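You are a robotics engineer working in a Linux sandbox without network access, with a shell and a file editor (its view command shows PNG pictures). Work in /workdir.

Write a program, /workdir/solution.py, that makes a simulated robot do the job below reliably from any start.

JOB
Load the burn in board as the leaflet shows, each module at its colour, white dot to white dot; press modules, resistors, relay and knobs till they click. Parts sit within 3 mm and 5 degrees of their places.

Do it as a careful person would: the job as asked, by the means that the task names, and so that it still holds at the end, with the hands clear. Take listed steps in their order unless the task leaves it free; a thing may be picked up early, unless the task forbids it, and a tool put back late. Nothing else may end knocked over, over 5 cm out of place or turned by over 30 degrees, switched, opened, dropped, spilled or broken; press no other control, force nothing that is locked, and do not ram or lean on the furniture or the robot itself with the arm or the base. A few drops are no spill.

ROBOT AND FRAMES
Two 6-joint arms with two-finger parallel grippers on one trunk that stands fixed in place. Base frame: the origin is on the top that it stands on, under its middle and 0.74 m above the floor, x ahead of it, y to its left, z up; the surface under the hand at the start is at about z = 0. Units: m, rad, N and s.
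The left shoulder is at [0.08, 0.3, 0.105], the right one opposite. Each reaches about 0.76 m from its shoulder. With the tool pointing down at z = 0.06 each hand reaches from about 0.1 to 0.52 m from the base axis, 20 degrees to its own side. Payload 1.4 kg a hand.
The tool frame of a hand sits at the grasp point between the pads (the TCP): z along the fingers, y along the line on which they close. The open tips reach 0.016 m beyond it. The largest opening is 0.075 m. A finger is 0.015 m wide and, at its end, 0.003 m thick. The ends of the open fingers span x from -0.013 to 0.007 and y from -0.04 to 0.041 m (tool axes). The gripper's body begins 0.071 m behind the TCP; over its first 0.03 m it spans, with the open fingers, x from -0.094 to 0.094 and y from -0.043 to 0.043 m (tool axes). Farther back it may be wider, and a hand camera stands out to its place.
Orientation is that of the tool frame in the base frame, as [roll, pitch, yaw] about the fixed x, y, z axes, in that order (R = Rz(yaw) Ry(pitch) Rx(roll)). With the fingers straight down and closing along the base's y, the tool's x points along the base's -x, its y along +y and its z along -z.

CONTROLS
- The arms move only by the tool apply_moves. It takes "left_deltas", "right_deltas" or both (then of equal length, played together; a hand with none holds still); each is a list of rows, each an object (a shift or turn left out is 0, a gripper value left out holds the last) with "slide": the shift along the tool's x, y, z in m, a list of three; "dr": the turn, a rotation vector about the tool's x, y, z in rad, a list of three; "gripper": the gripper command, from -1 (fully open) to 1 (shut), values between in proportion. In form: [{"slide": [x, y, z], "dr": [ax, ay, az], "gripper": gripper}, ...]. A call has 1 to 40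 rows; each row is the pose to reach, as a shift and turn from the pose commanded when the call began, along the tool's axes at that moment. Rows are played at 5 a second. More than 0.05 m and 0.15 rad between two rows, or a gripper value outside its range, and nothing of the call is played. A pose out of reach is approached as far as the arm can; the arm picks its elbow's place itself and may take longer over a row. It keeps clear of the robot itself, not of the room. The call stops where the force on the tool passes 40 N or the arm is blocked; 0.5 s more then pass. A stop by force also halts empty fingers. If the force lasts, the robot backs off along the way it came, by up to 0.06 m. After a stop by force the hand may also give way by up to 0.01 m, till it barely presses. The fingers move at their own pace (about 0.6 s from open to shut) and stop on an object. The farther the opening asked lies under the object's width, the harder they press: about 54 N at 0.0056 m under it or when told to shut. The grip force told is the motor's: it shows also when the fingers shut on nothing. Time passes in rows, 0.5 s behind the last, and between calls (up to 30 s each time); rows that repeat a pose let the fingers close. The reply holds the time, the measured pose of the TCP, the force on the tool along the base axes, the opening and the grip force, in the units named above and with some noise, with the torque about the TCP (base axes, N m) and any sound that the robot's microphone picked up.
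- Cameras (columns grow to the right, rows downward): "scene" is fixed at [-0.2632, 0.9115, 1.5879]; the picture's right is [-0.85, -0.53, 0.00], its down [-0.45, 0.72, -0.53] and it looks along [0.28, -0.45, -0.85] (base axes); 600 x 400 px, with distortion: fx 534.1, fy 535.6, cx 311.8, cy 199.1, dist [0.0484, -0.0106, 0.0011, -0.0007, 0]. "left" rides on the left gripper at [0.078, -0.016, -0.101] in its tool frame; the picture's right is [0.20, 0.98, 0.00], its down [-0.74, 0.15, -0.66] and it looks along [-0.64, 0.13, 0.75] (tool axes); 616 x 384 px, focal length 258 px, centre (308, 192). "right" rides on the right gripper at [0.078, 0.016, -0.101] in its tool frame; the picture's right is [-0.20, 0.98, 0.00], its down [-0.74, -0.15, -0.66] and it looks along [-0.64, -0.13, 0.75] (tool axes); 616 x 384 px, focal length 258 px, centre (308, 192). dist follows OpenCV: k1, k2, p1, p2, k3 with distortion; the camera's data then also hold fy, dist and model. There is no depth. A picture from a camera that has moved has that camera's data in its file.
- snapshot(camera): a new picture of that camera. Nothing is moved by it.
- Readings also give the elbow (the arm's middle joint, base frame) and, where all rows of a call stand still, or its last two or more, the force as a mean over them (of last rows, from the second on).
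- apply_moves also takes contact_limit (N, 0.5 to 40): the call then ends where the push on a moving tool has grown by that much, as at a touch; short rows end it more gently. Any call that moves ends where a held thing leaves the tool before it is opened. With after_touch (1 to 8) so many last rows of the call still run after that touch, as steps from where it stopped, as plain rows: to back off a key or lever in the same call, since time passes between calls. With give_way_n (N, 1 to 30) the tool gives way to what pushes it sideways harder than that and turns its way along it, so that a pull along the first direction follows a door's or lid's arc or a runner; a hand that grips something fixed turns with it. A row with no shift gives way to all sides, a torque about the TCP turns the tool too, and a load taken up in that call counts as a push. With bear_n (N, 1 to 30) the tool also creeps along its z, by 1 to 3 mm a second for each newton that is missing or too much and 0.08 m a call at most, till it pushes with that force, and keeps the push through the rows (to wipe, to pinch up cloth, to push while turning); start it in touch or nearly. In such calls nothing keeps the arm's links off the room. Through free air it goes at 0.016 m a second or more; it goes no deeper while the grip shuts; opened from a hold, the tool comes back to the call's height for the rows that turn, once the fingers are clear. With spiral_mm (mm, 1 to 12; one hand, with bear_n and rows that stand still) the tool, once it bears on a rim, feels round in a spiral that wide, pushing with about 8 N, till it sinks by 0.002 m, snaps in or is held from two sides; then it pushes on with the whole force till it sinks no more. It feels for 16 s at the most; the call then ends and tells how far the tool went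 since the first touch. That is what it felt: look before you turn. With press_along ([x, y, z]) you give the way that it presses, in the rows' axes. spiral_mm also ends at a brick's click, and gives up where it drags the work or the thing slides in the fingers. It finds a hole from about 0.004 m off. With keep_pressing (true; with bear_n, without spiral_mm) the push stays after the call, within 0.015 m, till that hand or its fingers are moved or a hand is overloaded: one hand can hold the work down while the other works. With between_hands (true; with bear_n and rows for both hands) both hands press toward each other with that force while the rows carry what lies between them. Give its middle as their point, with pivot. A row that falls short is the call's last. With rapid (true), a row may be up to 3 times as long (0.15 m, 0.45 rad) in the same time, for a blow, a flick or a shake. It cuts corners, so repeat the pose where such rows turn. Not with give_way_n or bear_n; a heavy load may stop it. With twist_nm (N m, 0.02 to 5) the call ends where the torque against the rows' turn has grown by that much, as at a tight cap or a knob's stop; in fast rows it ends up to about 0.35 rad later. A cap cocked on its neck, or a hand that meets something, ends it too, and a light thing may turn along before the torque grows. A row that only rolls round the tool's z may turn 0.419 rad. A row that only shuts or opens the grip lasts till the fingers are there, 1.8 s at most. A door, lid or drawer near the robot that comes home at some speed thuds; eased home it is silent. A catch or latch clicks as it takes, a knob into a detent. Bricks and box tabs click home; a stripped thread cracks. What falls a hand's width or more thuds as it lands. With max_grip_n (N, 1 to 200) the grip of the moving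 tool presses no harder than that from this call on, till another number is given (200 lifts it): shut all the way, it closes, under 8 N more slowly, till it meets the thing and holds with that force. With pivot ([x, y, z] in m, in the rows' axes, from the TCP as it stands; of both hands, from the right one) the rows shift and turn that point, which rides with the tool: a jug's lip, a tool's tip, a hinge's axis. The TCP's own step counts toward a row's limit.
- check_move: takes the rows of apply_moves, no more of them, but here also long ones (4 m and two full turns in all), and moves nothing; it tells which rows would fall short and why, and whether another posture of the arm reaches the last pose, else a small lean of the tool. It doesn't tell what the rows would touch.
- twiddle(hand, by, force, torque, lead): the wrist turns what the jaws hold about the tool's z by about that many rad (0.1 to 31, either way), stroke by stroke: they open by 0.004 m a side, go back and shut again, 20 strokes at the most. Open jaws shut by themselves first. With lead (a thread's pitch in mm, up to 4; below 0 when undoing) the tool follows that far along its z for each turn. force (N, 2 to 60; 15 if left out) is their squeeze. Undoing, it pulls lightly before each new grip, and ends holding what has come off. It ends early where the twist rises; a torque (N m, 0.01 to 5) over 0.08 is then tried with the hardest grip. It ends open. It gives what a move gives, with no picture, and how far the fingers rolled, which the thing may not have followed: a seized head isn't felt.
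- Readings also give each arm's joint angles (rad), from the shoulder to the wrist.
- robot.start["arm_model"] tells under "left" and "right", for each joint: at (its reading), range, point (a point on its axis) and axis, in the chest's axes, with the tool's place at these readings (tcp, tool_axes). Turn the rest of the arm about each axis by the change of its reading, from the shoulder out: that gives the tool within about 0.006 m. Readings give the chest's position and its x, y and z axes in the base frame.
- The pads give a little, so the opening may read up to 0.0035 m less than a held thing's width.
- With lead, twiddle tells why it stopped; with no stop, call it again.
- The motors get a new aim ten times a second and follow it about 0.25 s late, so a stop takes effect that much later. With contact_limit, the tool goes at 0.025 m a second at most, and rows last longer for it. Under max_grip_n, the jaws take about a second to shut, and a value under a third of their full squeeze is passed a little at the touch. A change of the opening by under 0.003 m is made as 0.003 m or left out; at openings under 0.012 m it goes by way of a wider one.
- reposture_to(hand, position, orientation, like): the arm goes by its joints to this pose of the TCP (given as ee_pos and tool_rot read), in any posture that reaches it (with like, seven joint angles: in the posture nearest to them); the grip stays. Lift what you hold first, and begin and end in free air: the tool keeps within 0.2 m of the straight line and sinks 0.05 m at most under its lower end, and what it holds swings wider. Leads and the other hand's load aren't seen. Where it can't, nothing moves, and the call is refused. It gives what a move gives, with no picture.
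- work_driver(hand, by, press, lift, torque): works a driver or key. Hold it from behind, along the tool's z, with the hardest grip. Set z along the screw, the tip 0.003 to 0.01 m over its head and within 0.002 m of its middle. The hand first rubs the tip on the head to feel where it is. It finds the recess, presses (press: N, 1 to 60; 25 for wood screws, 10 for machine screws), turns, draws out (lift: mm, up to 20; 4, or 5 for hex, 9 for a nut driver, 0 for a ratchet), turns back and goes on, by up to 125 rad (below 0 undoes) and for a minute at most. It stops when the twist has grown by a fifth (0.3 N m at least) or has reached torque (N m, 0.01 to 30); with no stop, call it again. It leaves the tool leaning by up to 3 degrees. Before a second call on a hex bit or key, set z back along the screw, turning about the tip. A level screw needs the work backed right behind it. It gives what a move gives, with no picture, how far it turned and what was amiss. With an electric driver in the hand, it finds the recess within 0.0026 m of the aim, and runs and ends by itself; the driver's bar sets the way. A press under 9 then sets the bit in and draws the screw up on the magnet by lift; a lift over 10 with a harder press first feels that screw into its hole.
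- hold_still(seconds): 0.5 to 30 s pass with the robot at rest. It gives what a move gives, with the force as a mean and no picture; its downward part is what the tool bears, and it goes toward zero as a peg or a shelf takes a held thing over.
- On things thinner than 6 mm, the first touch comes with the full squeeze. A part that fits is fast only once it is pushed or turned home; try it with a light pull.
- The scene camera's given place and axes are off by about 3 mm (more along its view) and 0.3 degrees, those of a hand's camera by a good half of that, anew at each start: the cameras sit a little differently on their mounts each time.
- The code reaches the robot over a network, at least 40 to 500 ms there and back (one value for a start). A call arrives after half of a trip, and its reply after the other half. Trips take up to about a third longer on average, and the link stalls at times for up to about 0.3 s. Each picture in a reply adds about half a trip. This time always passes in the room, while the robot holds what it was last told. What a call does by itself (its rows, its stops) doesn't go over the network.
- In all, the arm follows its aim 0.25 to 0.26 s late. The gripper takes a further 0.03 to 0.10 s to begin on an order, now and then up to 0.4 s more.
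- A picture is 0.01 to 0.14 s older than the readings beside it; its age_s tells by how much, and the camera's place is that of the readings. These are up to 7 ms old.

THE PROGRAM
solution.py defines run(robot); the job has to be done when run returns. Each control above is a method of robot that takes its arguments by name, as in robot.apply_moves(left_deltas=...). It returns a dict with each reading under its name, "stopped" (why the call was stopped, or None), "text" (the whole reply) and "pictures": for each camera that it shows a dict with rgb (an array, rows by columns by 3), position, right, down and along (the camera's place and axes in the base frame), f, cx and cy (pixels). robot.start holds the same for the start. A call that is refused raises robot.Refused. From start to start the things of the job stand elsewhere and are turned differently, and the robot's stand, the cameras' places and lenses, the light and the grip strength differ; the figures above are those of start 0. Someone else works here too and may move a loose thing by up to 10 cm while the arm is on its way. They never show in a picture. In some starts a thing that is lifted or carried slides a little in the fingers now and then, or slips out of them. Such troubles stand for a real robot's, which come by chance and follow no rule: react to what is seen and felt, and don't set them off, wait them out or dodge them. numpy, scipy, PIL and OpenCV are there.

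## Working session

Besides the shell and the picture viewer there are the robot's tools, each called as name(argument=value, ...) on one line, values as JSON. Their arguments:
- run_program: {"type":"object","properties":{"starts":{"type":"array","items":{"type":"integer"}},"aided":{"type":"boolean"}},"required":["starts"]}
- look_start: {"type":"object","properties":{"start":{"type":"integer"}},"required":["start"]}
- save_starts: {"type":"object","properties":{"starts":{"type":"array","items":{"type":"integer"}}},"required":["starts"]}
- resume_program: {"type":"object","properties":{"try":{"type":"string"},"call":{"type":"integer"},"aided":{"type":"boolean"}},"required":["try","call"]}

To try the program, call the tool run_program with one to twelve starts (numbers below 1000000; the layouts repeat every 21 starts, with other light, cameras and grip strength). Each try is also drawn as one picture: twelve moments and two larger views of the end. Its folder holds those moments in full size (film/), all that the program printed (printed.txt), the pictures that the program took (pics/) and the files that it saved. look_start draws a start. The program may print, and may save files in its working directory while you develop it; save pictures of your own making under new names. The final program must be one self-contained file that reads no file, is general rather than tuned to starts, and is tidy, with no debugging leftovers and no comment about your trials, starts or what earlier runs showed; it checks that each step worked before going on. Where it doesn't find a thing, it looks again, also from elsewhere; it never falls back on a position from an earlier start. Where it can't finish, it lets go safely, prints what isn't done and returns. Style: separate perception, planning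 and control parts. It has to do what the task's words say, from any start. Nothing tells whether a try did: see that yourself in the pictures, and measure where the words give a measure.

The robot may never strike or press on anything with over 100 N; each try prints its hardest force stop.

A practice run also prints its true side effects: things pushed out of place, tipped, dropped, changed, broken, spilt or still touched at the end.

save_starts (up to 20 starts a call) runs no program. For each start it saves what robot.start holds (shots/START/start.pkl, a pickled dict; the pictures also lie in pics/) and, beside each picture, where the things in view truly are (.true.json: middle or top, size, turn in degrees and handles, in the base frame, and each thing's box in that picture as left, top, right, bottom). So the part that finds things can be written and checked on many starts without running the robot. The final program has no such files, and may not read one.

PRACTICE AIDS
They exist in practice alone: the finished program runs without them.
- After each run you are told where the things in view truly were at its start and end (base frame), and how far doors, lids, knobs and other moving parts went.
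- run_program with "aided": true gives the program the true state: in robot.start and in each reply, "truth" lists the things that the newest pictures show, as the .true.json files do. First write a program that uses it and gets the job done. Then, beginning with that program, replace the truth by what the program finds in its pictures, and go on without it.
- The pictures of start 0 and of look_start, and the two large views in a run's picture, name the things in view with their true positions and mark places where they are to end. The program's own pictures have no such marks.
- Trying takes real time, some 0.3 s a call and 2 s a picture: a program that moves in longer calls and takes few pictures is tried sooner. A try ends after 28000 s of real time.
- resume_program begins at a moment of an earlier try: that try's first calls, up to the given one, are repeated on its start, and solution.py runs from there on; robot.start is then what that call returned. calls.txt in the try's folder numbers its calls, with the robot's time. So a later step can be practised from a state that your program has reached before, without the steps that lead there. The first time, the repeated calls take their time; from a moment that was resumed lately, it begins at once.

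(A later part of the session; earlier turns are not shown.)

```bash
cd /workdir; cat src/p9_job.py
```

```text
# ======================================================================================
# Control: the job
# ======================================================================================

PARK = {hand: np.array([0.35 * SIDE[hand], -0.65, 2.15, 1.35, 0, 0]) for hand in HANDS}
OTHER = dict(zip(HANDS, HANDS[::-1]))
SEEK = np.vstack([[(0, 0)] * 2, circle(0, 0, 1, 6)[[0, 3, 1, 4, 2, 5]], circle(0, 0, 1.8, 6)[:, ::-1]]) * MM
FINGERTIPS = mm((0, -15, 14), (0, 15, 14))
MOST_STEPS, MOST_TROUBLES = 18, 7


class Rover:
    """Moves the arms about the bench, one at a time, and looks round with them."""

    def __init__(self, robot):
        self.arms = {hand: Arm(robot, hand) for hand in HANDS}
        for hand, arm in self.arms.items():
            arm.partner = self.arms[OTHER[hand]]
        self.scene = Scene(self.arms)
        self.lookouts = {hand: Lookouts(hand, HandView(robot.start["pictures"][hand], arm, arm.angles))
                         for hand, arm in self.arms.items()}
        self.seats, self.lost = [], {}

    def terrains(self, *without):
        """The bench alone, and for each hand the bench with the other arm parked."""
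        unseen = [] if self.scene.surveyed else [(unseen_shape(self.scene.slack), self.scene.bench)]
        ground = Terrain(self.scene.things(*without) + unseen)
        return {None: ground, **{hand: Terrain([(arm_shape(other, PARK[other]), np.eye(4))], ground) for hand, other in OTHER.items()}}

    def travel(self, arm, goal, terrain, opening=None, load=()):
        outfit = Outfit(arm.calibration, max(arm.opening, opening or 0), np.reshape(load, (-1, 3)))
        path = plan_route(terrain, outfit, arm.angles, goal)
        if path is None:
            raise Trouble(f"no clear way for the {arm.hand} arm")
        arm.fly(path, 0.8 if len(load) else 1.0, opening)

    def get_clear(self, arm):
        """Makes an arm ready to travel after a move has been cut short."""
        if arm.tool[2, 3] < 0.075:
            arm.rise(25 * MM)

    def park(self, hand):
        arm = self.arms[hand]
        if effort(arm.angles - PARK[hand]) > 0.1:
            self.travel(arm, PARK[hand], self.terrains()[hand])

    def use(self, hand):
        self.park(OTHER[hand])
        return self.arms[hand]

    def look(self, arm):
        view = arm.snapshot()
        view.others = {OTHER[arm.hand]: self.arms[OTHER[arm.hand]].angles}
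        return view

    def look_from(self, arm, worth):
        """Takes a picture from the lookout that is worth the most and can be reached; gives its number too."""
        angles, terrain, outfit = self.lookouts[arm.hand].angles, self.terrains()[arm.hand], Outfit(arm.calibration)
        worth = np.where(outfit.clears(terrain, angles, FREE), worth, 0)
        order = np.argsort(0.04 * effort(angles - arm.angles) - worth / max(worth.max(), 1e-9))
        for k in order[worth[order] > 0][:12]:
            path = None if arm.calibration.dislike(angles[k]) else plan_route(terrain, outfit, arm.angles, angles[k])
            if path is not None:
                self.use(arm.hand)
                try:
                    arm.fly(path, opening=WIDEST)
                    return self.look(arm), k
                except Trouble:
                    arm.calibration.shunned.append(angles[k])
                    self.get_clear(arm)
        return None, None

    def study_board(self, arm, wanted=4):
        """Looks at the board from several sides, which also tells how the arm and its camera truly stand."""
        scene, lookouts = self.scene, self.lookouts[arm.hand]
        views, fits, fresh = [], [], np.ones(len(lookouts.angles))
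        for _ in range(wanted + 6):
            board = planar(0.33, 0, -np.pi / 2) if scene.board is None else scene.board
            points = apply(board, BOARD.patches["green"][::12, :3])
            view, k = self.look_from(arm, np.minimum(lookouts.detail(arm.calibration, points), 1.0).sum(1) * fresh)
            if view is None:
                break
            fresh *= 1 - np.exp(-np.square((lookouts.angles - lookouts.angles[k]) * (1, 1, 1, 1, 1.5, 0.7)).sum(1))
            views.append(view)
            arm.gain, arm.mount = colour_balance(views), fit_mount(views)
            for seen in views:
                seen.renew()
            fit = None if scene.board is None else search_board(view, BOARD, inverse(view.camera) @ board, 4 if len(fits) < 2 else 2)
            if fit is None or fit.quality < 0.62 or fit.count < 300:
                fit = find_board(view, BOARD)
            if fit is not None:
                fits.append((view, fit))
                scene.board = calibrate({hand: self.arms[hand].calibration for hand in HANDS},
                                        [sighting(*pair) for pair in scene.board_views + fits],
                                        view.camera @ fit.pose if scene.board is None else board)
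                scene.bench, scene.slack = shift(*scene.board[:2, 3]), 0.0
            if len(fits) == wanted:
                break
        if len(fits) < 2:
            raise Trouble(f"the {arm.hand} camera does not find the board")
        scene.board_views += fits
        return views

    def sweep(self, arm, points, weights, views, most):
        """Adds pictures until these points of the bench show about as well as this arm can show them."""
        detail = np.minimum(self.lookouts[arm.hand].detail(arm.calibration, points), 0.8)
        for _ in range(most):
            top = TopView(self.scene, views)
            seen = np.max([top.detail(view, points) for view in views] + [np.zeros(len(points))], axis=0)
            worth = np.maximum(detail - seen, 0) ** 2 @ weights
            view, k = self.look_from(arm, worth * (worth > 0.004 * weights.sum()))
            if view is None:
                break
            views.append(view)
            detail[np.square(self.lookouts[arm.hand].angles - view.angles).sum(1) < 0.1] = 0

    def bench_points(self):
        points = bench_grid(0.025).reshape(-1, 3)
        x, y, _ = (points - self.scene.bench[:3, 3]).T
        return points[(np.abs(y) < 0.48) & (points[:, 0] > 0.04) & (x < 0.35) & ((x < 0.22) | (np.abs(y) > 0.15))]

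    def survey(self):
        """Finds the board, its seats, the leaflet, the mat and the parts."""
        scene, views = self.scene, []
        for arm in self.arms.values():
            arm.fly(joint_line(arm.angles, PARK[arm.hand]))
        for arm in self.arms.values():
            views += self.study_board(arm)
            points = self.bench_points()
            self.sweep(arm, points, np.where(points[:, 1] * SIDE[arm.hand] > -0.05, 1, 0.05), views, 7)
        for view in views:
            view.place()
        top = TopView(scene, views)
        scene.leaflet = top.best_match(LEAFLET, np.arange(-12, 13) * DEG, 0.3)
        scene.mat = top.best_match(MAT, np.arange(-90, 90, 2) * DEG, 0.3)
        if scene.leaflet is None:
            raise Trouble("the leaflet's stand is not found")
        self.seats = board_seats(scene.board_views)
        self.collect(views, 1.0)
        scene.surveyed = True
        self.lost = {kind: None for kind in KINDS if self.count(kind) < kind.count}
        self.find_lost()

    def count(self, kind):
        return sum(part.kind is kind for part in self.scene.parts)

    def collect(self, views, least):
        """Adds the missing parts that these pictures show with at least this merit."""
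        scene, top = self.scene, TopView(self.scene, views)
        for kind in KINDS:
            missing = kind.count - self.count(kind)
            for part in find_parts(scene, views, kind, missing) if missing > 0 else []:
                if part.merit < least:
                    break
                for mistaken in [other for other in scene.parts if overlaps(part, other)]:
                    self.forget(mistaken, None)
                scene.parts.append(part)
                if kind.lettering is not None:
                    for view in top.best_views(part.pose[:3, 3] + mm((0, 0, 20), (15, 0, 5), (-15, 0, 5)), 5):
                        refit_loose(scene, view, part)

    def notice_newcomers(self, view, near):
        """Adds the parts that someone has moved to round a point; gives whether there were any.

        Their earlier places count as taken until a close look shows them empty.
        """
        known = len(self.scene.parts)
        for kind in KINDS:
            if sum(part.kind is kind and part.seated for part in self.scene.parts) < kind.count:
                self.scene.parts += find_newcomers(self.scene, view, kind, near)
        return len(self.scene.parts) > known

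    def search(self, kind, near=None):
        """Looks for a missing part: round where it was last, then all over the bench, and ever less choosy."""
        known, points, views = self.count(kind), self.bench_points(), []
        stages = [(np.ones(len(points)), 6, least) for least in (1.25, 1.1)]
        if near is not None:
            stages.insert(0, (1.0 * (np.linalg.norm((points - near)[:, :2], axis=1) < 0.14), 2, 1.3))
        for weights, most, least in stages:
            for hand in sorted(HANDS, key=lambda hand: -SIDE[hand] * (weights @ points[:, 1])):
                taken = len(views)
                self.sweep(self.arms[hand], points, weights * np.where(points[:, 1] * SIDE[hand] > -0.1, 1, 0.1), views, most)
                if len(views) > taken:
                    self.collect(views, least)
                if self.count(kind) > known:
                    return
        if views:
            self.collect(views, 0.7)

    def read_print(self, part):
        """Looks at the faces of a part on which its print may be, until it has been read."""
        for _ in range(3):
            faces = part.pose @ part.likely_ways() @ part.kind.lettering.frame
            if len(faces) == len(part.kind.same_use) or (faces[:, 2, 2] < -0.5).all():
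                return
            worths = {hand: np.max([np.minimum(self.lookouts[hand].detail(arm.calibration, face[None, :3, 3], face[:3, 2])[:, 0], 1.3)
                                    for face in faces[faces[:, 2, 2] > -0.5]], axis=0) for hand, arm in self.arms.items()}
            hand = max(HANDS, key=lambda hand: np.sort(worths[hand])[-10])
            view, _ = self.look_from(self.arms[hand], worths[hand] * (effort(self.lookouts[hand].angles - self.arms[hand].angles) > 0.3))
            if view is None or not is_sure(refit_loose(self.scene, view, part)):
                return

    def relocate(self, view, part):
        """Finds a part anew in a close picture; gives its pose as this arm sees it."""
        scene = self.scene
        fit = refit_loose(scene, view, part)
        if merit(fit) < 1.3:
            fit = best_fit([fit, refit_loose(scene, view, part, 7 * MM)])
        if merit(fit) < (1.1 if part.kind in MODULES else 1.5):
            other, blockers = fit_lying(scene, view, part.kind, part.pose[:3, 3], heading(part.pose[:3, 0]), part)
            if best_fit([fit, other], 0.12) is other:
                fit, part.votes = other, print_votes(view, part.kind, other.pose, blockers)
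        if is_sure(fit):
            seen = view.camera @ fit.pose
            part.pose = laid_down(scene, part.kind, seen)
            return seen
        self.disbelieve(part)
        self.collect([view], 1.4)
        raise Trouble(f"the {part.kind.name} is not where it was")

    def forget(self, part, near):
        self.scene.parts.remove(part)
        self.lost[part.kind] = near

    def disbelieve(self, part):
        """Forgets a part that is not at its place, and doubts whatever looks like one there later."""
        self.forget(part, part.pose[:3, 3])
        self.scene.phantoms.append((part.kind, part.pose[:3, 3]))

    def find_lost(self):
        """Looks for the parts that have gone missing, since they could be in the way."""
        while self.lost:
            kind, near = self.lost.popitem()
            if self.count(kind) < kind.count:
                self.search(kind, near)


class Job(Rover):
    """Brings the parts to their seats."""

    def __init__(self, robot):
        super().__init__(robot)
        self.in_work = self.holding = self.aim = None
        self.upset = False

    def choose(self, seat):
        """The loose parts that fit a seat: first any that lies on the board, then the one in work, then the handiest."""
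        parts = [part for part in self.scene.parts if part.kind is seat.kind and not part.seated]
        parts.sort(key=lambda part: -part.pose[1, 3])
        rank = sum(peer.kind is seat.kind and peer.part is None and peer.pose[0, 3] < seat.pose[0, 3] for peer in self.seats)
        return sorted(parts, key=lambda part: (self.scene.support(part.pose[:3, 3]) <= MAT_TOP, part is not self.in_work,
                                               abs(parts.index(part) - rank)))

    def plan(self, part, seat, away_from=None, ignoring=()):
        """The first transfer that brings a part to a seat or, with no seat, away from a point."""
        terrains = self.terrains(part, *ignoring)
        if seat is None:
            goals = spare_places(terrains[None], part.kind, same_side_up(part.pose))[0]
            goals = goals[np.linalg.norm(goals[:, :3, 3] - away_from, axis=1) > 0.13]
        else:
            goals = part.goals(self.scene.board @ seat.pose)
        return TransferPlanner(self.arms, terrains, part.kind, part.pose, goals).first_transfer() if len(goals) else None

    def advance(self, seat):
        """Brings a part one transfer nearer to a seat, or clears a neighbour that is in its way."""
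        if not self.choose(seat):
            self.search(seat.kind)
        for part in self.choose(seat):
            if part.kind.lettering is not None:
                self.read_print(part)
            if self.move(part, seat):
                return
        if not any(self.clear_round(part, seat) for part in self.choose(seat)):
            for part in self.choose(seat):
                self.forget(part, part.pose[:3, 3])
            raise Stuck(f"no {seat.kind.name} is found within reach")

    def clear_round(self, part, seat):
        """Moves a neighbour aside that keeps the hands from a part; gives whether there was one."""
        point = part.pose[:3, 3]
        others = [other for other in self.scene.parts if other is not part and not other.seated and distance_to(other, point) < 0.1]
        others.sort(key=lambda other: distance_to(other, point))
        for count in range(1, len(others) + 1):
            if self.plan(part, seat, None, others[:count]) is not None:
                return any(self.move(other, None, point) for other in others[:count][::-1])
        return False

    def move(self, part, seat, away_from=None):
        """Makes one transfer with a part; gives whether there was one to make."""
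        transfer = self.plan(part, seat, away_from)
        if transfer is None:
            return False
        self.in_work = part
        for _ in range(5):
            arm, seen, changed = self.look_closely(part, transfer)
            if changed:
                transfer = self.plan(part, seat, away_from)
                if transfer is None:
                    raise Trouble(f"the {part.kind.name} cannot be reached")
            distance, angle = gap(arm.tool, shift(z=HOVER) @ seen @ transfer.onset)
            if transfer.hand == arm.hand and distance < 12 * MM and angle < 0.2:
                break
        else:
            raise Trouble(f"the hand does not get over the {part.kind.name}")
        self.pick(arm, part, seen, transfer)
        if transfer.final and seat is not None:
            self.insert(arm, part, seat, transfer)
        else:
            self.set_down(arm, part, transfer)
        return True

    def approach(self, arm, tool, height, terrain, opening=None, load=()):
        """Travels to this height above a tool pose."""
        self.aim = arm, arm.calibration.angles(tool)
        self.travel(arm, arm.calibration.angles(shift(z=height) @ tool), terrain, opening, load)

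    def look_closely(self, part, transfer):
        """Looks at a part from just above its grip; gives the arm, the part's pose for it and whether a new plan is due."""
        arm, reading = self.use(transfer.hand), np.argmax(part.votes)
        self.approach(arm, part.pose @ transfer.onset, HOVER, self.terrains()[arm.hand], transfer.opening)
        view = self.look(arm)
        seen = self.relocate(view, part)
        distance, angle = gap(part.pose, transfer.source)
        crowded = self.notice_newcomers(view, part.pose[:3, 3])
        return arm, seen, crowded or distance > 4 * MM or angle > 0.06 or np.argmax(part.votes) != reading

    def pick(self, arm, part, seen, transfer):
        """Goes down round a part, closes on it and lifts it."""
        goal = seen @ transfer.onset
        top = part.pose[2, 3] + np.abs(part.pose[2, :3]) @ part.kind.half
        above = shift(z=np.clip(top + 5 * MM - apply(goal, FINGERTIPS)[:, 2].min(), 0, HOVER)) @ goal
        arm.glide(above, opening=transfer.opening)
        arm.settle(above, FINGERTIPS, 1.5 * MM, 3)
        arm.glide(goal, 0.15)
        arm.settle(goal, FINGERTIPS, 1.0 * MM, 3, upward=1.3)
        arm.set_fingers(0.0)
        if not -4.5 * MM < arm.opening - transfer.width < 2.5 * MM:
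            if arm.opening < 3 * MM:
                self.disbelieve(part)
            arm.set_fingers(transfer.opening)
            raise Trouble(f"the fingers did not close on the {part.kind.name}")
        self.holding = arm, part, transfer
        arm.glide(shift(z=HOVER) @ goal, 0.3)

    def carry(self, arm, part, transfer, height):
        """Carries the held part to this height above its target."""
        self.approach(arm, transfer.target @ transfer.grip, height, self.terrains(part)[arm.hand],
                      load=apply(inverse(transfer.grip), part_points(part.kind)))

    def has_room(self, arm, part, tool):
        """Whether the hand, with the part in it, can take this pose."""
        outfit = Outfit(arm.calibration, arm.opening + 2 * RELEASE_GAP)
        return outfit.clears(self.terrains(part)[arm.hand], arm.calibration.angles(tool[None]), GRAZING, tool[None])[0]

    def set_down(self, arm, part, transfer):
        """Leaves the held part at a free spot."""
        self.carry(arm, part, transfer, HOVER)
        view, held = self.look(arm), inverse(transfer.grip)
        fit = fit_held(view, part.kind, held)
        held = view.mount @ fit.pose if is_sure(fit) else held
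        part.pose, goal = view.tool @ held, transfer.target @ inverse(held)
        if self.notice_newcomers(view, transfer.target[:3, 3]):
            raise Trouble(f"something lies where the {part.kind.name} was to be set down")
        if not self.has_room(arm, part, goal):
            goal = transfer.target @ transfer.grip
        points = part_points(part.kind)
        lowest = min(apply(goal @ held, points)[:, 2].min(), apply(goal, hand_points(arm.hand, 20)[0])[:, 2].min() - 1.5 * MM)
        goal = shift(z=apply(transfer.target, points)[:, 2].min() - lowest - MM) @ goal
        arm.glide(goal, 0.15)
        arm.set_fingers(min(transfer.width + 12 * MM, WIDEST))
        part.pose, self.holding = laid_down(self.scene, part.kind, levelled(arm.tool @ held)), None
        arm.rise(HOVER)

    def sight(self, arm, part, held):
        """The held part's pose in the tool's frame and the board's pose, as one picture shows them."""
        for _ in range(3):
            view = self.look(arm)
            fit = fit_held(view, part.kind, held)
            board = fit_loaded_board(self.scene, view, moved_planes(part.kind.shape.planes, fit.pose))
            if is_sure(fit) and board_is_sure(board):
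                part.votes = part.votes + print_votes(view, part.kind, fit.pose)
                return view.mount @ fit.pose, view.camera @ board.pose
            arm.rise(10 * MM)
        raise Trouble(f"the {part.kind.name} in the fingers and the board do not both show")

    def line_up(self, arm, part, held, in_board, foot):
        """Steers the held part by sight to just above a pose on the board; gives its pose in the hand and the board's."""
        reading = np.argmax(part.votes)
        for _ in range(4):
            held, board = self.sight(arm, part, held)
            if np.argmax(part.votes) != reading:
                raise Trouble(f"the {part.kind.name} is the wrong way round")
            if not self.has_room(arm, part, shift(z=0.5 * MM) @ self.scene.board @ in_board @ inverse(held)):
                raise Trouble(f"the {part.kind.name} has slid too far in the fingers")
            gate, points = shift(z=part.kind.entry + 2.5 * MM) @ board @ in_board @ inverse(held), apply(held, foot)
            far = np.linalg.norm(apply(arm.tool, points) - apply(gate, points), axis=1).max()
            if far > 2 * MM:
                arm.glide(gate, 0.2)
            arm.settle(gate, points, 0.6 * MM)
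            if far < 4 * MM:
                break
        return held, board

    def insert(self, arm, part, seat, transfer):
        """Lowers the held part into its seat, trying beside the aim if it catches, presses it home and lets go."""
        kind, clicks = part.kind, arm.clicks
        held, in_board = inverse(transfer.grip), inverse(self.scene.board) @ transfer.target
        foot = apply(inverse(in_board) @ seat.pose, np.c_[rectangle(0, 0, *2 * kind.half[:2]), [-kind.half[2]] * 4])
        self.carry(arm, part, transfer, kind.entry + SEAT_HOVER)
        height_error = 0.0
        for aside in SEEK * (0.9 if kind is KNOB else 1.2):
            held, board = self.line_up(arm, part, held, shift(*aside) @ in_board, foot)
            place = board @ shift(*aside) @ in_board
            goal = place @ inverse(held)
            if kind.entry > 8 * MM:
                arm.glide(shift(z=kind.entry - 8 * MM) @ goal, 0.08)
            arm.glide(goal, 0.08)
            rest = arm.command
            arm.ease_to(rest + arm.strain(place[:3, 3], 5))
            standing = (apply(arm.tool @ held, foot) - apply(place, foot))[:, 2].mean()
            if standing - height_error < 0.5 * kind.entry or arm.clicks > clicks:
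                break
            height_error = np.clip(standing - kind.entry, height_error, 1.5 * MM)
            arm.ease_to(rest)
            arm.glide(shift(z=kind.entry + 2.5 * MM) @ goal, 0.15)
        else:
            raise Trouble(f"the {kind.name} does not go in")
        if kind is SINK or arm.clicks > clicks:
            arm.ease_to(rest)
        else:
            arm.press(place[:3, 3], rest)
        arm.set_fingers(transfer.width + 2 * RELEASE_GAP)
        part.pose, self.holding = transfer.target, None
        if arm.clicks > clicks:
            part.seated, seat.part = True, part
        arm.rise(HOVER)
        self.confirm(arm, part, seat, arm.clicks > clicks)

    def confirm(self, arm, part, seat, clicked):
        """Takes a part as home if it has clicked or, for a heat sink, if it is seen lying on its posts."""
        home = clicked
        if not clicked:
            view, place = self.look(arm), part.pose
            board = fit_loaded_board(self.scene, view, moved_planes(part.kind.shape.planes, inverse(view.camera) @ place))
            fit = fit_seated(self.scene, view, part, board.pose)
            seen = self.scene.board @ inverse(board.pose) @ fit.pose
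            off = np.abs(apply(seen, part_points(part.kind)) - apply(place, part_points(part.kind))).max(0)
            if is_sure(fit) and off[:2].max() < 2 * MM:
                home = off[2] < 2.5 * MM if part.kind is SINK else self.tap(part, off[2])
            if is_sure(fit) and not home:
                part.pose = seen
        part.seated, seat.part = home, part if home else None
        if not home:
            raise Trouble(f"the {part.kind.name} is not home")

    def tap(self, part, raised):
        """Presses a part that stands in its seat with the shut fingertips; gives whether it clicked."""
        top = part.pose[:3, 3] + (np.abs(part.pose[2, :3]) @ part.kind.half) * UP
        hand, tool = pressing_pose(self.arms, self.terrains(part), top)
        if hand is None:
            return False
        arm = self.use(hand)
        self.approach(arm, tool, raised + 15 * MM, self.terrains()[hand], 0.0)
        view = self.look(arm)
        board = fit_loaded_board(self.scene, view, moved_planes(part.kind.shape.planes, inverse(view.camera) @ part.pose))
        if not board_is_sure(board):
            return False
        goal, clicks = view.camera @ board.pose @ inverse(self.scene.board) @ tool, arm.clicks
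        arm.glide(shift(z=raised + 3 * MM) @ goal, 0.2)
        arm.settle(shift(z=raised + 3 * MM) @ goal, mm((0, 0, 14)), MM)
        arm.glide(goal, 0.08)
        arm.press(top, arm.command)
        arm.rise(HOVER)
        return arm.clicks > clicks

    def put_aside(self, arm, part, transfer):
        """Sets the held part down at the nearest free spot, the way up that it lay."""
        terrains = self.terrains(part)
        places = spare_places(terrains[None], part.kind, same_side_up(transfer.source))[0]
        tools = places @ transfer.grip
        angles = arm.calibration.angles(tools)
        good = Outfit(arm.calibration, transfer.width + 12 * MM).clears(terrains[arm.hand], angles, TIGHT, tools)
        good &= joint_room(arm.calibration.angles(shift(z=HOVER) @ tools)) > 0.03
        prices = effort(angles[good] - arm.angles) + 3 * arm.calibration.dislike(angles[good])
        self.set_down(arm, part, replace(transfer, target=places[good][prices.argmin()] if good.any() else transfer.source))

    def recover(self):
        """Gets the hands free and clear again after a step has gone wrong."""
        if self.aim is not None:
            arm, angles = self.aim
            arm.calibration.shunned.append(angles)
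        self.aim = None
        if self.holding:
            arm, part, transfer = self.holding
            if arm.opening < transfer.width - 7 * MM:
                self.holding = None
                self.forget(part, arm.tool[:3, 3])
        for arm in self.arms.values():
            self.get_clear(arm)
        if self.holding:
            self.put_aside(*self.holding)
        self.find_lost()

    def fill(self, seat):
        """Works on a seat until its part is home or too much has gone wrong."""
        troubles = 0
        for _ in range(MOST_STEPS):
            if seat.part is not None or troubles >= MOST_TROUBLES:
                break
            try:
                if self.upset:
                    self.recover()
                self.upset, self.aim = False, None
                self.advance(seat)
            except Trouble as trouble:
                print(f"{seat.name}: {trouble}")
                self.upset, troubles = True, troubles + trouble.weight

    def let_go(self):
        """Puts down what is still held and parks both arms."""
        for _ in range(MOST_TROUBLES):
            try:
                self.lost.clear()
                if self.upset:
                    self.recover()
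                for hand in sorted(HANDS, key=lambda hand: -effort(self.arms[hand].angles - PARK[hand])):
                    self.park(hand)
                return
            except Trouble:
                self.upset = True
        print("not done: the arms are not parked")

    def load(self):
        """Fills the seats in the leaflet's order."""
        try:
            self.survey()
        except Trouble as trouble:
            print(f"not done: nothing is loaded, since {trouble}")
        for kinds in ((RESISTOR, RELAY, *MODULES), (SINK,), (KNOB,)):
            for seat in self.seats * 2:
                if seat.kind in kinds:
                    self.fill(seat)
        self.let_go()
        missing = [seat.name for seat in self.seats if seat.part is None]
        if missing:
            print("not done:", ", ".join(missing))


def run(robot):
    Job(robot).load()
```

```bash
cd /workdir; cat src/p8_arm.py; cat src/p7_grips.py
```

```text
# ======================================================================================
# Control: one arm
# ======================================================================================

PRESS_FORCES = (12, 18, 24, 29, 34)
SOUNDS = {"snap": 1, "click": 1, "pop": -1}


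class Trouble(Exception):
    """A step did not go as planned."""
    weight = 1


class Stuck(Trouble):
    """Nothing can be done for a seat as things stand."""
    weight = 3


class Slip(Trouble):
    """A move has ended since the held part left the fingers."""


def read_pose(reply, hand):
    return pose(Rotation.from_euler("xyz", reply[hand + "_tool_rot"]).as_matrix(), reply[hand + "_ee_pos"])


class Arm:
    """Moves one arm through its joints, making up for their friction and their softness."""

    STIFFNESS = np.array([80.0, 80, 80, 10, 10, 10])
    JERK = np.array([2.0, 3, 3, 2.5, 2.5, 2.5]) * 1e-3
    BACKLASH = 3e-3

    def __init__(self, robot, hand):
        self.robot, self.hand = robot, hand
        self.calibration = Calibration(hand)
        self.friction = np.array([6.5, 17, 16, 12.5, 13, 10.5]) * 1e-3
        self.sag = np.array([0, -2, -3, 0, 0, 0]) * 1e-3
        self.angles = joint_angles(hand, read_pose(robot.start, hand))
        self.sense = np.zeros(6)
        self.command, self.astray, self.partner = self.angles, True, None
        self.mounts = []
        self.mount, self.gain = CAMERA_MOUNT[hand], np.ones(3)
        self.clicks = 0
        self.read(robot.start)

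    @property
    def tool(self):
        return self.calibration.tool(self.angles, self.sense)

    def read(self, reply, by_way_of=()):
        self.reading = read_pose(reply, self.hand)
        for angles in [*by_way_of, joint_angles(self.hand, self.reading)]:
            self.sense = np.clip(self.sense + (angles - self.angles) / self.BACKLASH, -1, 1)
            self.angles = angles
        self.opening = reply[self.hand + "_opening"]
        self.clicks += sum(SOUNDS.get(word, 0) for word in re.findall(r"\w+", str(reply.get("heard"))))

    def snapshot(self):
        """A picture from the hand's camera."""
        picture = self.robot.snapshot(camera=self.hand)["pictures"][self.hand]
        told = camera_pose(picture)
        self.mounts.append(to_vector(inverse(self.reading @ CAMERA_MOUNT[self.hand]) @ told))
        given = CAMERA_MOUNT[self.hand] @ from_vector(np.median(self.mounts, axis=0))
        return HandView(picture, self, joint_angles(self.hand, told @ inverse(given)))

    def take_command(self):
        """Sets the commanded pose to the present one, so that it is known exactly."""
        reading = chain(self.hand, np.clip(self.angles, JOINT_LOW + 0.02, JOINT_HIGH - 0.02))[0]
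        try:
            self.read(self.robot.reposture_to(hand=self.hand, position=reading[:3, 3].tolist(),
                                              orientation=Rotation.from_matrix(reading[:3, :3]).as_euler("xyz").tolist()))
        except self.robot.Refused:
            return
        self.command, self.astray = joint_angles(self.hand, reading), False

    def halt(self, reply):
        """Takes note of a move that was cut short; a stop resets the commands of both arms."""
        for arm in (self, self.partner) if reply["stopped"] else (self,):
            arm.read(reply)
            arm.command, arm.astray = arm.angles.copy(), True

    def send(self, commands, opening=None, by_way_of=()):
        """Plays a row for each set of commanded joint angles."""
        commands = np.clip(commands, JOINT_LOW + 0.003, JOINT_HIGH - 0.003)
        for first in range(0, len(commands), 40):
            batch = commands[first:first + 40]
            moves = to_vector(inverse(chain(self.hand, self.command)[0]) @ chain(self.hand, batch)[0])
            rows = [{"slide": move[:3].tolist(), "dr": move[3:].tolist()} for move in moves]
            if opening is not None:
                rows[0]["gripper"] = float(np.clip(1 - 2 * opening / WIDEST, -1, 1))
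            try:
                reply = self.robot.apply_moves(**{self.hand + "_deltas": rows})
            except self.robot.Refused as refusal:
                raise Trouble(f"a move of the {self.hand} arm was refused: {refusal}")
            short = " ".join(str(value) for name, value in reply.items() if "out of reach" in name)
            if reply["stopped"] or short:
                self.halt(reply)
                self.calibration.shunned += [batch[min(int(row), len(batch)) - 1] for row in re.findall(r"row (\d+)", short)[:1]]
                if "left the tool" in str(reply["stopped"]):
                    raise Slip(f"the part has slipped from the {self.hand} hand")
                raise Trouble(f"the {self.hand} arm fell short: {reply['stopped'] or short}")
            self.read(reply, by_way_of if first + 40 >= len(commands) else ())
            self.command = batch[-1]

    def lead(self, direction):
        """How far the command has to run ahead of the joints for them to turn this way."""
        return self.sag + self.friction * direction

    def follow(self, path, pace, opening):
        """Goes along closely spaced joint angles and eases to a stop; a pace of 1 is the fastest."""
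        directions, direction = [], np.zeros(6)
        for step in np.diff(path, axis=0):
            share = np.abs(step) / max(np.abs(step).max(), 1e-9)
            direction = np.where(share > 0, np.sign(step) * np.minimum(share * 40, 1), direction)
            directions.append(direction)
        commands = path[1:] + self.lead(np.array(directions))
        commands = np.vstack([self.command, path[0] + self.lead(0.7 * directions[0]), commands])
        tools = chain(self.hand, commands)[0]
        distance, angle = gap(tools[:-1], tools[1:])
        planned = chain(self.hand, path)[0]
        travel, swing = gap(planned[:-1], planned[1:])
        slow = np.r_[0, np.maximum(travel / 0.04, swing / 0.12)] / pace
        rows = np.r_[0, np.cumsum(np.maximum(np.maximum(distance / 0.044, angle / 0.135), slow) + 1e-9)]
        braking = min(1.0, rows[-1] / 2)
        count = int(np.ceil(rows[-1] + braking))
        times = np.arange(1, count + 1) * (rows[-1] + braking) / count
        late = np.maximum(times - (rows[-1] - braking), 0)
        marks = times - late ** 2 / (4 * braking)
        commands = np.array([np.interp(marks, rows, joint) for joint in commands.T]).T
        self.send(np.vstack([commands, commands[[-1, -1]]]), opening, path[1:-1])

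    def fly(self, path, pace=1.0, opening=None):
        """Follows a route through free air."""
        if self.astray:
            self.take_command()
        self.follow(path, pace, opening)

    def glide(self, target, pace=0.4, opening=None):
        """Moves the tool straight to a pose."""
        path = tool_line(self.calibration, self.tool, target)
        if joint_room(path).min() < 0:
            raise Trouble(f"the {self.hand} arm cannot reach there")
        backlash = -self.calibration.terms[2] * np.clip((path[-1] - path[0]) / self.BACKLASH, -1, 1)
        self.follow(path + np.linspace(self.angles - path[0], backlash, len(path)), pace, opening)

    def set_fingers(self, opening):
        self.send(np.tile(self.command, (3, 1)), opening)

    def strain(self, point, force):
        """The extra command with which the arm pushes straight down at a point."""
        return point_jacobian(self.hand, self.angles, point) @ -UP * force / self.STIFFNESS

    def ease_to(self, command):
        distance, angle = gap(*chain(self.hand, np.array([self.command, command]))[0])
        rows = 2 + int(max(distance / 0.025, angle / 0.08))
        self.send(np.vstack([np.linspace(self.command, command, rows + 1)[1:], command, command]))

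    def press(self, point, rest):
        """Pushes down at a point, harder and harder until something clicks, and eases back to the command rest."""
        clicks = self.clicks
        with contextlib.suppress(Slip):
            for force in PRESS_FORCES:
                if self.clicks == clicks:
                    self.ease_to(rest + self.strain(point, force))
            self.ease_to(rest)

    def rise(self, height):
        """Lifts the tool straight up, as far as the joints allow."""
        for lift in height * np.array([1, 0.6, 0.3]):
            if joint_room(tool_line(self.calibration, self.tool, shift(z=lift) @ self.tool)).min() > 0:
                return self.glide(shift(z=lift) @ self.tool, 0.3)

    def nudge(self, change):
        """Turns some joints a little and leaves the others without strain."""
        direction = np.sign(change)
        change = change - self.calibration.terms[2] * (direction - self.sense) * np.abs(direction)
        ahead = (self.command - self.angles - self.sag) * direction
        lead = self.sag + direction * np.maximum(self.friction, ahead)
        self.send(np.tile(self.angles + change + lead, (2, 1)))

    def settle(self, target, points, tolerance, tries=6, upward=0.5):
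        """Steers until points that ride with the tool are within tolerance of where the target puts them.

        Every joint that turns jerks a little, so each step uses only those that are worth it.
        """
        weights = np.array([1, 1, upward])
        for _ in range(tries):
            tool = self.tool
            now = apply(tool, points)
            miss = (apply(target, points) - now) * weights
            twist = to_vector(target @ inverse(tool))[3:] * 0.02
            if np.linalg.norm(miss, axis=1).max() < tolerance:
                return True
            J = (point_jacobian(self.hand, self.angles, now) * weights).swapaxes(1, 2).reshape(-1, 6)
            J = np.vstack([J / len(points) ** 0.5, chain(self.hand, self.angles)[2].T * 0.02])
            wanted = np.r_[miss.ravel() / len(points) ** 0.5, twist]
            options = []
            for used in itertools.product((0, 1), repeat=6):
                change = np.linalg.solve((J * used).T @ (J * used) + np.eye(6) * 1e-4, (J * used).T @ wanted)
                left = np.square(wanted - J @ change).sum() + np.square(J * used * self.JERK).sum()
                options.append((left, change))
            self.nudge(min(options[1:], key=lambda option: option[0])[1])
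        return False


# ======================================================================================
# Planning: grips, and setting parts down to take them anew
# ======================================================================================

HOVER, SEAT_HOVER = 32 * MM, 14 * MM
DEPTHS = np.r_[-10:-2:1.5, -1.5:9.1:1] * MM
# Room round a hand that takes or leaves a part, as for routes, each with the gap beside the part and a price.
GRADES = (((8, 1.5, 14, 3.5), 7 * MM, 0.0), ((4, 1.5, 10, 3), 5.5 * MM, 0.3), ((2, 1, 6, 2), 4 * MM, 1.0))
RELEASE_GAP = 3 * MM
LEAN = 10 * DEG


class Grips:
    """The ways to hold a kind of part: tool poses in its frame, one row a direction and one column a depth."""

    def __init__(self, kind):
        sink = kind is SINK
        axes = (1,) if sink or kind is KNOB else (0, 1) if kind in MODULES else (0, 1, 2)
        tilts = np.arange(-30, 31, 5) if sink else np.arange(0, 360, 5)
        offsets = mm(0, -30, 30, -60, 60) if sink else mm(0)
        frames, widths = [], []
        for axis, sign, tilt, offset in itertools.product(axes, (1, -1), tilts, offsets):
            closing, ahead = sign * np.eye(3)[axis], -np.eye(3)[0 if axis == 2 else 2]
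            frames.append(pose(np.c_[np.cross(closing, ahead), closing, ahead], (offset, 0, 0)) @ turn(1, tilt * DEG))
            widths.append(2 * kind.half[axis])
        self.kind, self.widths = kind, np.array(widths)
        self.poses = np.array(frames)[:, None] @ pose(None, np.outer(DEPTHS - FINGER_TIP, UP))
        pad = apply(self.poses, mm(*itertools.product(np.arange(-5, 6, 2), [0], np.arange(-13.5, 14, 1))))
        top = np.array([1, 1, 3.5 * MM if kind in MODULES else 1])
        cover = ((np.abs(pad) < kind.half) & (pad < top)).all(-1).sum(-1) * 2.0
        self.costs = np.where(cover >= 32, 30 / np.maximum(cover, 1) + ramp(cover, 48, 32), np.inf)
        self.costs += np.abs(np.array(frames)[:, :1, 3]) / (40 * MM)

    def off_the_floor(self, T, floor=0.0):
        """Which grips keep the hand above the part's lowest corner, and that much higher, when it lies at T."""
        up = T[2, :3]
        ends, rest = (points[ConvexHull(points).vertices] for points in hand_points("left", 40))
        rise, base = up @ self.poses[..., :3, :3], self.poses[..., :3, 3] @ up + np.abs(up) @ self.kind.half
        mirrored = rest * (1, -1, 1)
        return ((base + (rise @ ends.T).min(-1) > floor + 1.7 * MM)
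                & (base + (rise @ np.vstack([rest, mirrored]).T).min(-1) > 3.6 * MM))


grips_of = lru_cache(maxsize=None)(Grips)


@dataclass
class Transfer:
    """One arm takes a part that lies at source and brings it to target.

    onset and grip are the tool's poses in the part's frame before and after the fingers have closed.
    """
    hand: str
    onset: np.ndarray
    grip: np.ndarray
    width: float
    opening: float
    source: np.ndarray
    target: np.ndarray
    final: bool
    cost: float


def free_spots(terrain, count=14, least=30 * MM):
    """Level places on the bench with room round them, spread over where the arms reach well."""
    coarse = terrain.heights[::5, ::5]
    level = (cv2.morphologyEx(coarse, cv2.MORPH_GRADIENT, np.ones((3, 3))) < 0.5 * MM) & (coarse < MAT_TOP + MM)
    room = cv2.distanceTransform(level.astype(np.uint8), cv2.DIST_L2, 5) * 5 * MM
    points = np.concatenate([np.moveaxis(np.indices(coarse.shape), 0, -1) * 5 * MM + terrain.CORNER, coarse[..., None]], -1)
    reach = np.array([np.linalg.norm(points[..., :2] - ARM_BASE[hand][:2], axis=-1) for hand in HANDS])
    good = (room > least) & (points[..., 0] > 0.15) & (np.abs(points[..., 1]) < 0.42) & (np.abs(reach - 0.34) < 0.11).any(0)
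    points, worth = points[good], (np.minimum(room, 0.08) + 0.04 * (reach.max(0) < 0.45))[good]
    spots = []
    while len(spots) < count and len(worth) and worth.max() > 0:
        spots.append(points[worth.argmax()])
        worth = worth * ramp(np.linalg.norm(points - spots[-1], axis=1), 0.04, 0.12)
    return spots


def spare_places(ground, kind, faces):
    """Poses at the free spots in which a part lies clear of everything, one row for each of these ways up."""
    yaws = np.arange(0, 360, 30) * DEG
    spots = [resting(kind, faces, spot, spot[2], yaws) for spot in free_spots(ground)]
    places = np.reshape(spots, (len(spots), len(faces), len(yaws), 4, 4)).swapaxes(0, 1).reshape(len(faces), -1, 4, 4)
    outline = apply(places, part_points(kind))
    support = outline[..., 2].min(-1)
    flat = (ground.height(outline, 12).max(-1) < support + MM) & (ground.height(outline).min(-1) > support - MM)
    return places[:, flat.all(0)]


def same_side_up(T):
    return FACES_UP[[np.argmax(FACES_UP[:, 2, :3] @ T[2, :3])]]


class TransferPlanner:
    """Finds the cheapest chain of up to four transfers that brings a part to one of its goal poses.

    The places are the part's pose, the goals and poses at free spots. A table holds the price of each
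    grip of each arm at each place; the room round the hand is checked only for chains that look best.
    """

    def __init__(self, arms, terrains, kind, source, goals):
        self.arms, self.terrains, self.kind, self.grips = [arms[hand] for hand in HANDS], terrains, kind, grips_of(kind)
        self.source, self.places, self.prices = source, goals, self.first_prices(goals, pressing=True)
        self.at_goal = np.arange(len(goals))
        self.at_source = self.add_places(source @ turn(2, heading(source[2])) @ kind.same_use if kind is KNOB else source[None])
        self.leaning = self.tipped = np.zeros(0, int)
        self.gaps, self.skews = {}, {}

    def add_places(self, places):
        """Adds places to the table and gives their numbers."""
        self.places = np.concatenate([self.places, places])
        self.prices = np.concatenate([self.prices, self.first_prices(places)])
        return np.arange(len(self.places) - len(places), len(self.places))

    def first_prices(self, places, pressing=False):
        """Prices by posture alone, for each place, arm, direction and depth."""
        grips, prices, cleared = self.grips, [], {}
        floor = self.kind.entry if pressing and self.kind not in (SINK, KNOB) else 0.0
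        for T in places:
            key = tuple(T[2, :3].round(3))
            if key not in cleared:
                cleared[key] = grips.off_the_floor(T, floor) & np.isfinite(grips.costs)
            prices.append(np.where(cleared[key], 0, np.inf))
        prices = np.array(prices, np.float32).reshape(-1, 1, *grips.costs.shape).repeat(2, axis=1)
        place, direction = np.nonzero(np.isfinite(prices[:, 0]).any(-1))
        tools = places[place] @ grips.poses[direction, len(DEPTHS) // 2]
        tilt = np.arccos(np.clip(-tools[:, 2, 2], -1, 1)) / DEG
        tilt_price = np.where(tilt < 42, np.square(tilt / 37) + 3 * ramp(tilt, 20, 42), np.inf) if pressing else np.square(tilt / 100)
        above = shift(z=self.kind.entry + SEAT_HOVER if pressing else HOVER) @ tools
        for k, arm in enumerate(self.arms):
            angles = arm.calibration.angles(tools)
            room = np.minimum(joint_room(angles), joint_room(arm.calibration.angles(above)) + 0.02)
            clearance = body_room(arm.hand, angles)
            price = tilt_price + 0.4 * ramp(room, 0.2, 0.03) + ramp(clearance, 30 * MM, 0) + 0.8 * arm.calibration.dislike(angles)
            price += 0.02 * np.nan_to_num(np.abs(angles[:, 5])) + 0.15 * ramp(np.nan_to_num(effort(angles - arm.angles)), 0.2, 0.5)
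            prices[place, k, direction] += np.where((room > 0.035) & (clearance > MM), price, np.inf)[:, None]
        return prices

    def add_spots(self):
        """Adds poses at the free spots; a part that is stood up may also be left leaning, to tip the rest itself."""
        wanted = same_side_up(self.places[self.at_goal[0]])[0]
        up, wanted_up = same_side_up(self.places[self.at_source[0]])[0, 2, :3], wanted[2, :3]
        faces = [wanted] + [face for face in FACES_UP if face[2, :3] @ wanted_up < 0.9 and (face[2, :3] @ up > 0.9 or up @ wanted_up < -0.9)]
        leaning = abs(up @ wanted_up) < 0.1
        if leaning:
            faces.append(wanted @ from_vector(np.r_[0, 0, 0, np.cross(up, wanted_up) * LEAN]))
        places = spare_places(self.terrains[None], self.kind, np.array(faces))
        added = [self.add_places(row) for row in places]
        if leaning:
            self.leaning, self.tipped = added[-1], added[0]

    def add_skews(self):
        """Adds grips that come a little askew at the source and turn the part their way as they close."""
        sources, closing = self.places[self.at_source], self.grips.poses[:, 0, :3, 1]
        up = same_side_up(sources[0])[0, 2, :3]
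        rolls = [0 * up] + [side * 12 * DEG * axis for axis in np.eye(3) if axis @ up == 0 for side in (-1, 1)]
        for yaw, roll in itertools.product((0,) if self.kind is KNOB else np.arange(-28, 29, 14) * DEG, rolls):
            skew = yaw * up + roll
            if skew.any():
                added = self.add_places(sources @ from_vector(np.r_[0, 0, 0, skew]))
                self.prices[added] += np.where(np.abs(closing @ skew) < 0.01, 3 * np.linalg.norm(skew), np.inf)[:, None]
                self.at_source = np.r_[self.at_source, added]
                self.skews.update({place: skew for place in added})

    def check(self, place, k, direction):
        """Adds the price of tight room to all depths of a grip; gives whether that was done before."""
        if (place, k, direction) in self.gaps:
            return True
        arm, width = self.arms[k], self.grips.widths[direction]
        tools = self.places[place] @ self.grips.poses[direction]
        angles = arm.calibration.angles(tools)
        extra, gaps = np.full(len(DEPTHS), np.inf), np.zeros(len(DEPTHS))
        for room, beside, price in GRADES:
            open_ones = np.isfinite(self.prices[place, k, direction]) & np.isinf(extra)
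            if place in self.at_goal:
                beside, room = RELEASE_GAP, (min(room[0], 4), *room[1:])
            beside += 18 * MM * np.linalg.norm(self.skews.get(place, 0))
            if open_ones.any():
                outfit = Outfit(arm.calibration, min(width + 2 * beside, WIDEST))
                open_ones[open_ones] = outfit.clears(self.terrains[arm.hand], angles[open_ones], room, tools[open_ones])
                extra[open_ones], gaps[open_ones] = price, beside
        self.prices[place, k, direction] += extra
        self.gaps[place, k, direction] = gaps
        return False

    def cheapest(self):
        """The price of the best chain by the present table, and its transfers as (from, to, arm, direction, depth)."""
        prices = self.prices.reshape(len(self.places), -1)
        holding = 1 + np.tile(self.grips.costs.ravel(), 2).astype(np.float32)
        used = np.flatnonzero(np.isfinite(holding) & np.isfinite(prices).any(0))
        prices, holding = prices[:, used], holding[used]
        reached = np.full(len(self.places), np.inf, np.float32)
        reached[self.at_source] = 0
        best, steps = (np.inf, []), []
        for _ in range(4):
            live = np.flatnonzero(np.isfinite(reached))
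            if not len(live) or not len(used) or reached.min() + 1 > best[0]:
                break
            taking = reached[live, None] + prices[live]
            leaving = taking.min(0) + holding + prices
            reached, left_at = leaving.min(1), np.arange(len(leaving))
            better = reached[self.leaning] < reached[self.tipped] + 0.3
            left_at[self.tipped[better]] = self.leaning[better]
            reached = reached[left_at]
            reached[self.leaning] = np.inf
            steps.append((live[taking.argmin(0)], leaving.argmin(1), left_at))
            end = self.at_goal[reached[self.at_goal].argmin()]
            if reached[end] < best[0]:
                best = (reached[end], [])
                for origins, choices, left_at in steps[::-1]:
                    end = left_at[end]
                    grip = choices[end]
                    best[1].insert(0, (origins[grip], end, *np.unravel_index(used[grip], self.prices.shape[1:])))
                    end = origins[grip]
            reached[self.at_goal] = reached[self.at_source] = np.inf
        return best

    def solve(self):
        for _ in range(400):
            cost, chain_of = self.cheapest()
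            visits = [(place, k, direction) for a, b, k, direction, _ in chain_of for place in (a, b)]
            if all([self.check(*visit) for visit in visits]):
                return cost, chain_of
            for place, k, _ in visits:
                for direction in np.flatnonzero(np.isfinite(self.prices[place, k]).any(-1)):
                    self.check(place, k, direction)
        return np.inf, []

    def first_transfer(self):
        """The transfer to begin with, or None."""
        cost, chain_of = self.solve()
        if cost > 2.7:
            self.add_spots()
            cost, chain_of = self.solve()
        if cost > 8:
            self.add_skews()
            cost, chain_of = self.solve()
        if not chain_of:
            return None
        start, end, k, direction, depth = chain_of[0]
        width, grip = self.grips.widths[direction], self.grips.poses[direction, depth]
        askew = inverse(self.source) @ self.places[start]
        own = askew @ from_vector(np.r_[0, 0, 0, -self.skews.get(start, 0 * UP)])
        self.chain = chain_of  # DEV
        return Transfer(HANDS[k], askew @ grip, own @ grip, width, min(width + 2 * self.gaps[start, k, direction][depth], WIDEST),
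                        self.source, self.places[end] @ inverse(own), len(chain_of) == 1, cost)


def pressing_pose(arms, terrains, point):
    """The hand and the tool pose with which shut fingertips press best on a point, or None twice."""
    tilts, ways, rolls = np.meshgrid(np.arange(0, 36, 5), np.arange(0, 360, 30), np.arange(0, 360, 30))
    tilts, ways, rolls = (angles.ravel() * DEG for angles in (tilts, ways, rolls))
    tools = pose(None, point) @ turn(2, ways) @ turn(1, tilts) @ turn(2, rolls) @ DOWN @ shift(z=-14.4 * MM)
    prices = []
    for hand in HANDS:
        angles = arms[hand].calibration.angles(tools)
        good = Outfit(arms[hand].calibration, 0.0).clears(terrains[hand], angles, ROOMY, tools)
        good &= joint_room(arms[hand].calibration.angles(shift(z=HOVER) @ tools)) > 0.03
        prices.append(np.where(good, tilts + 0.3 * ramp(joint_room(angles), 0.2, 0) + 0.02 * np.abs(angles[:, 5]), np.inf))
    k, best = np.unravel_index(np.argmin(prices), np.shape(prices))
    return (HANDS[k], tools[best]) if np.isfinite(prices[k][best]) else (None, None)
```

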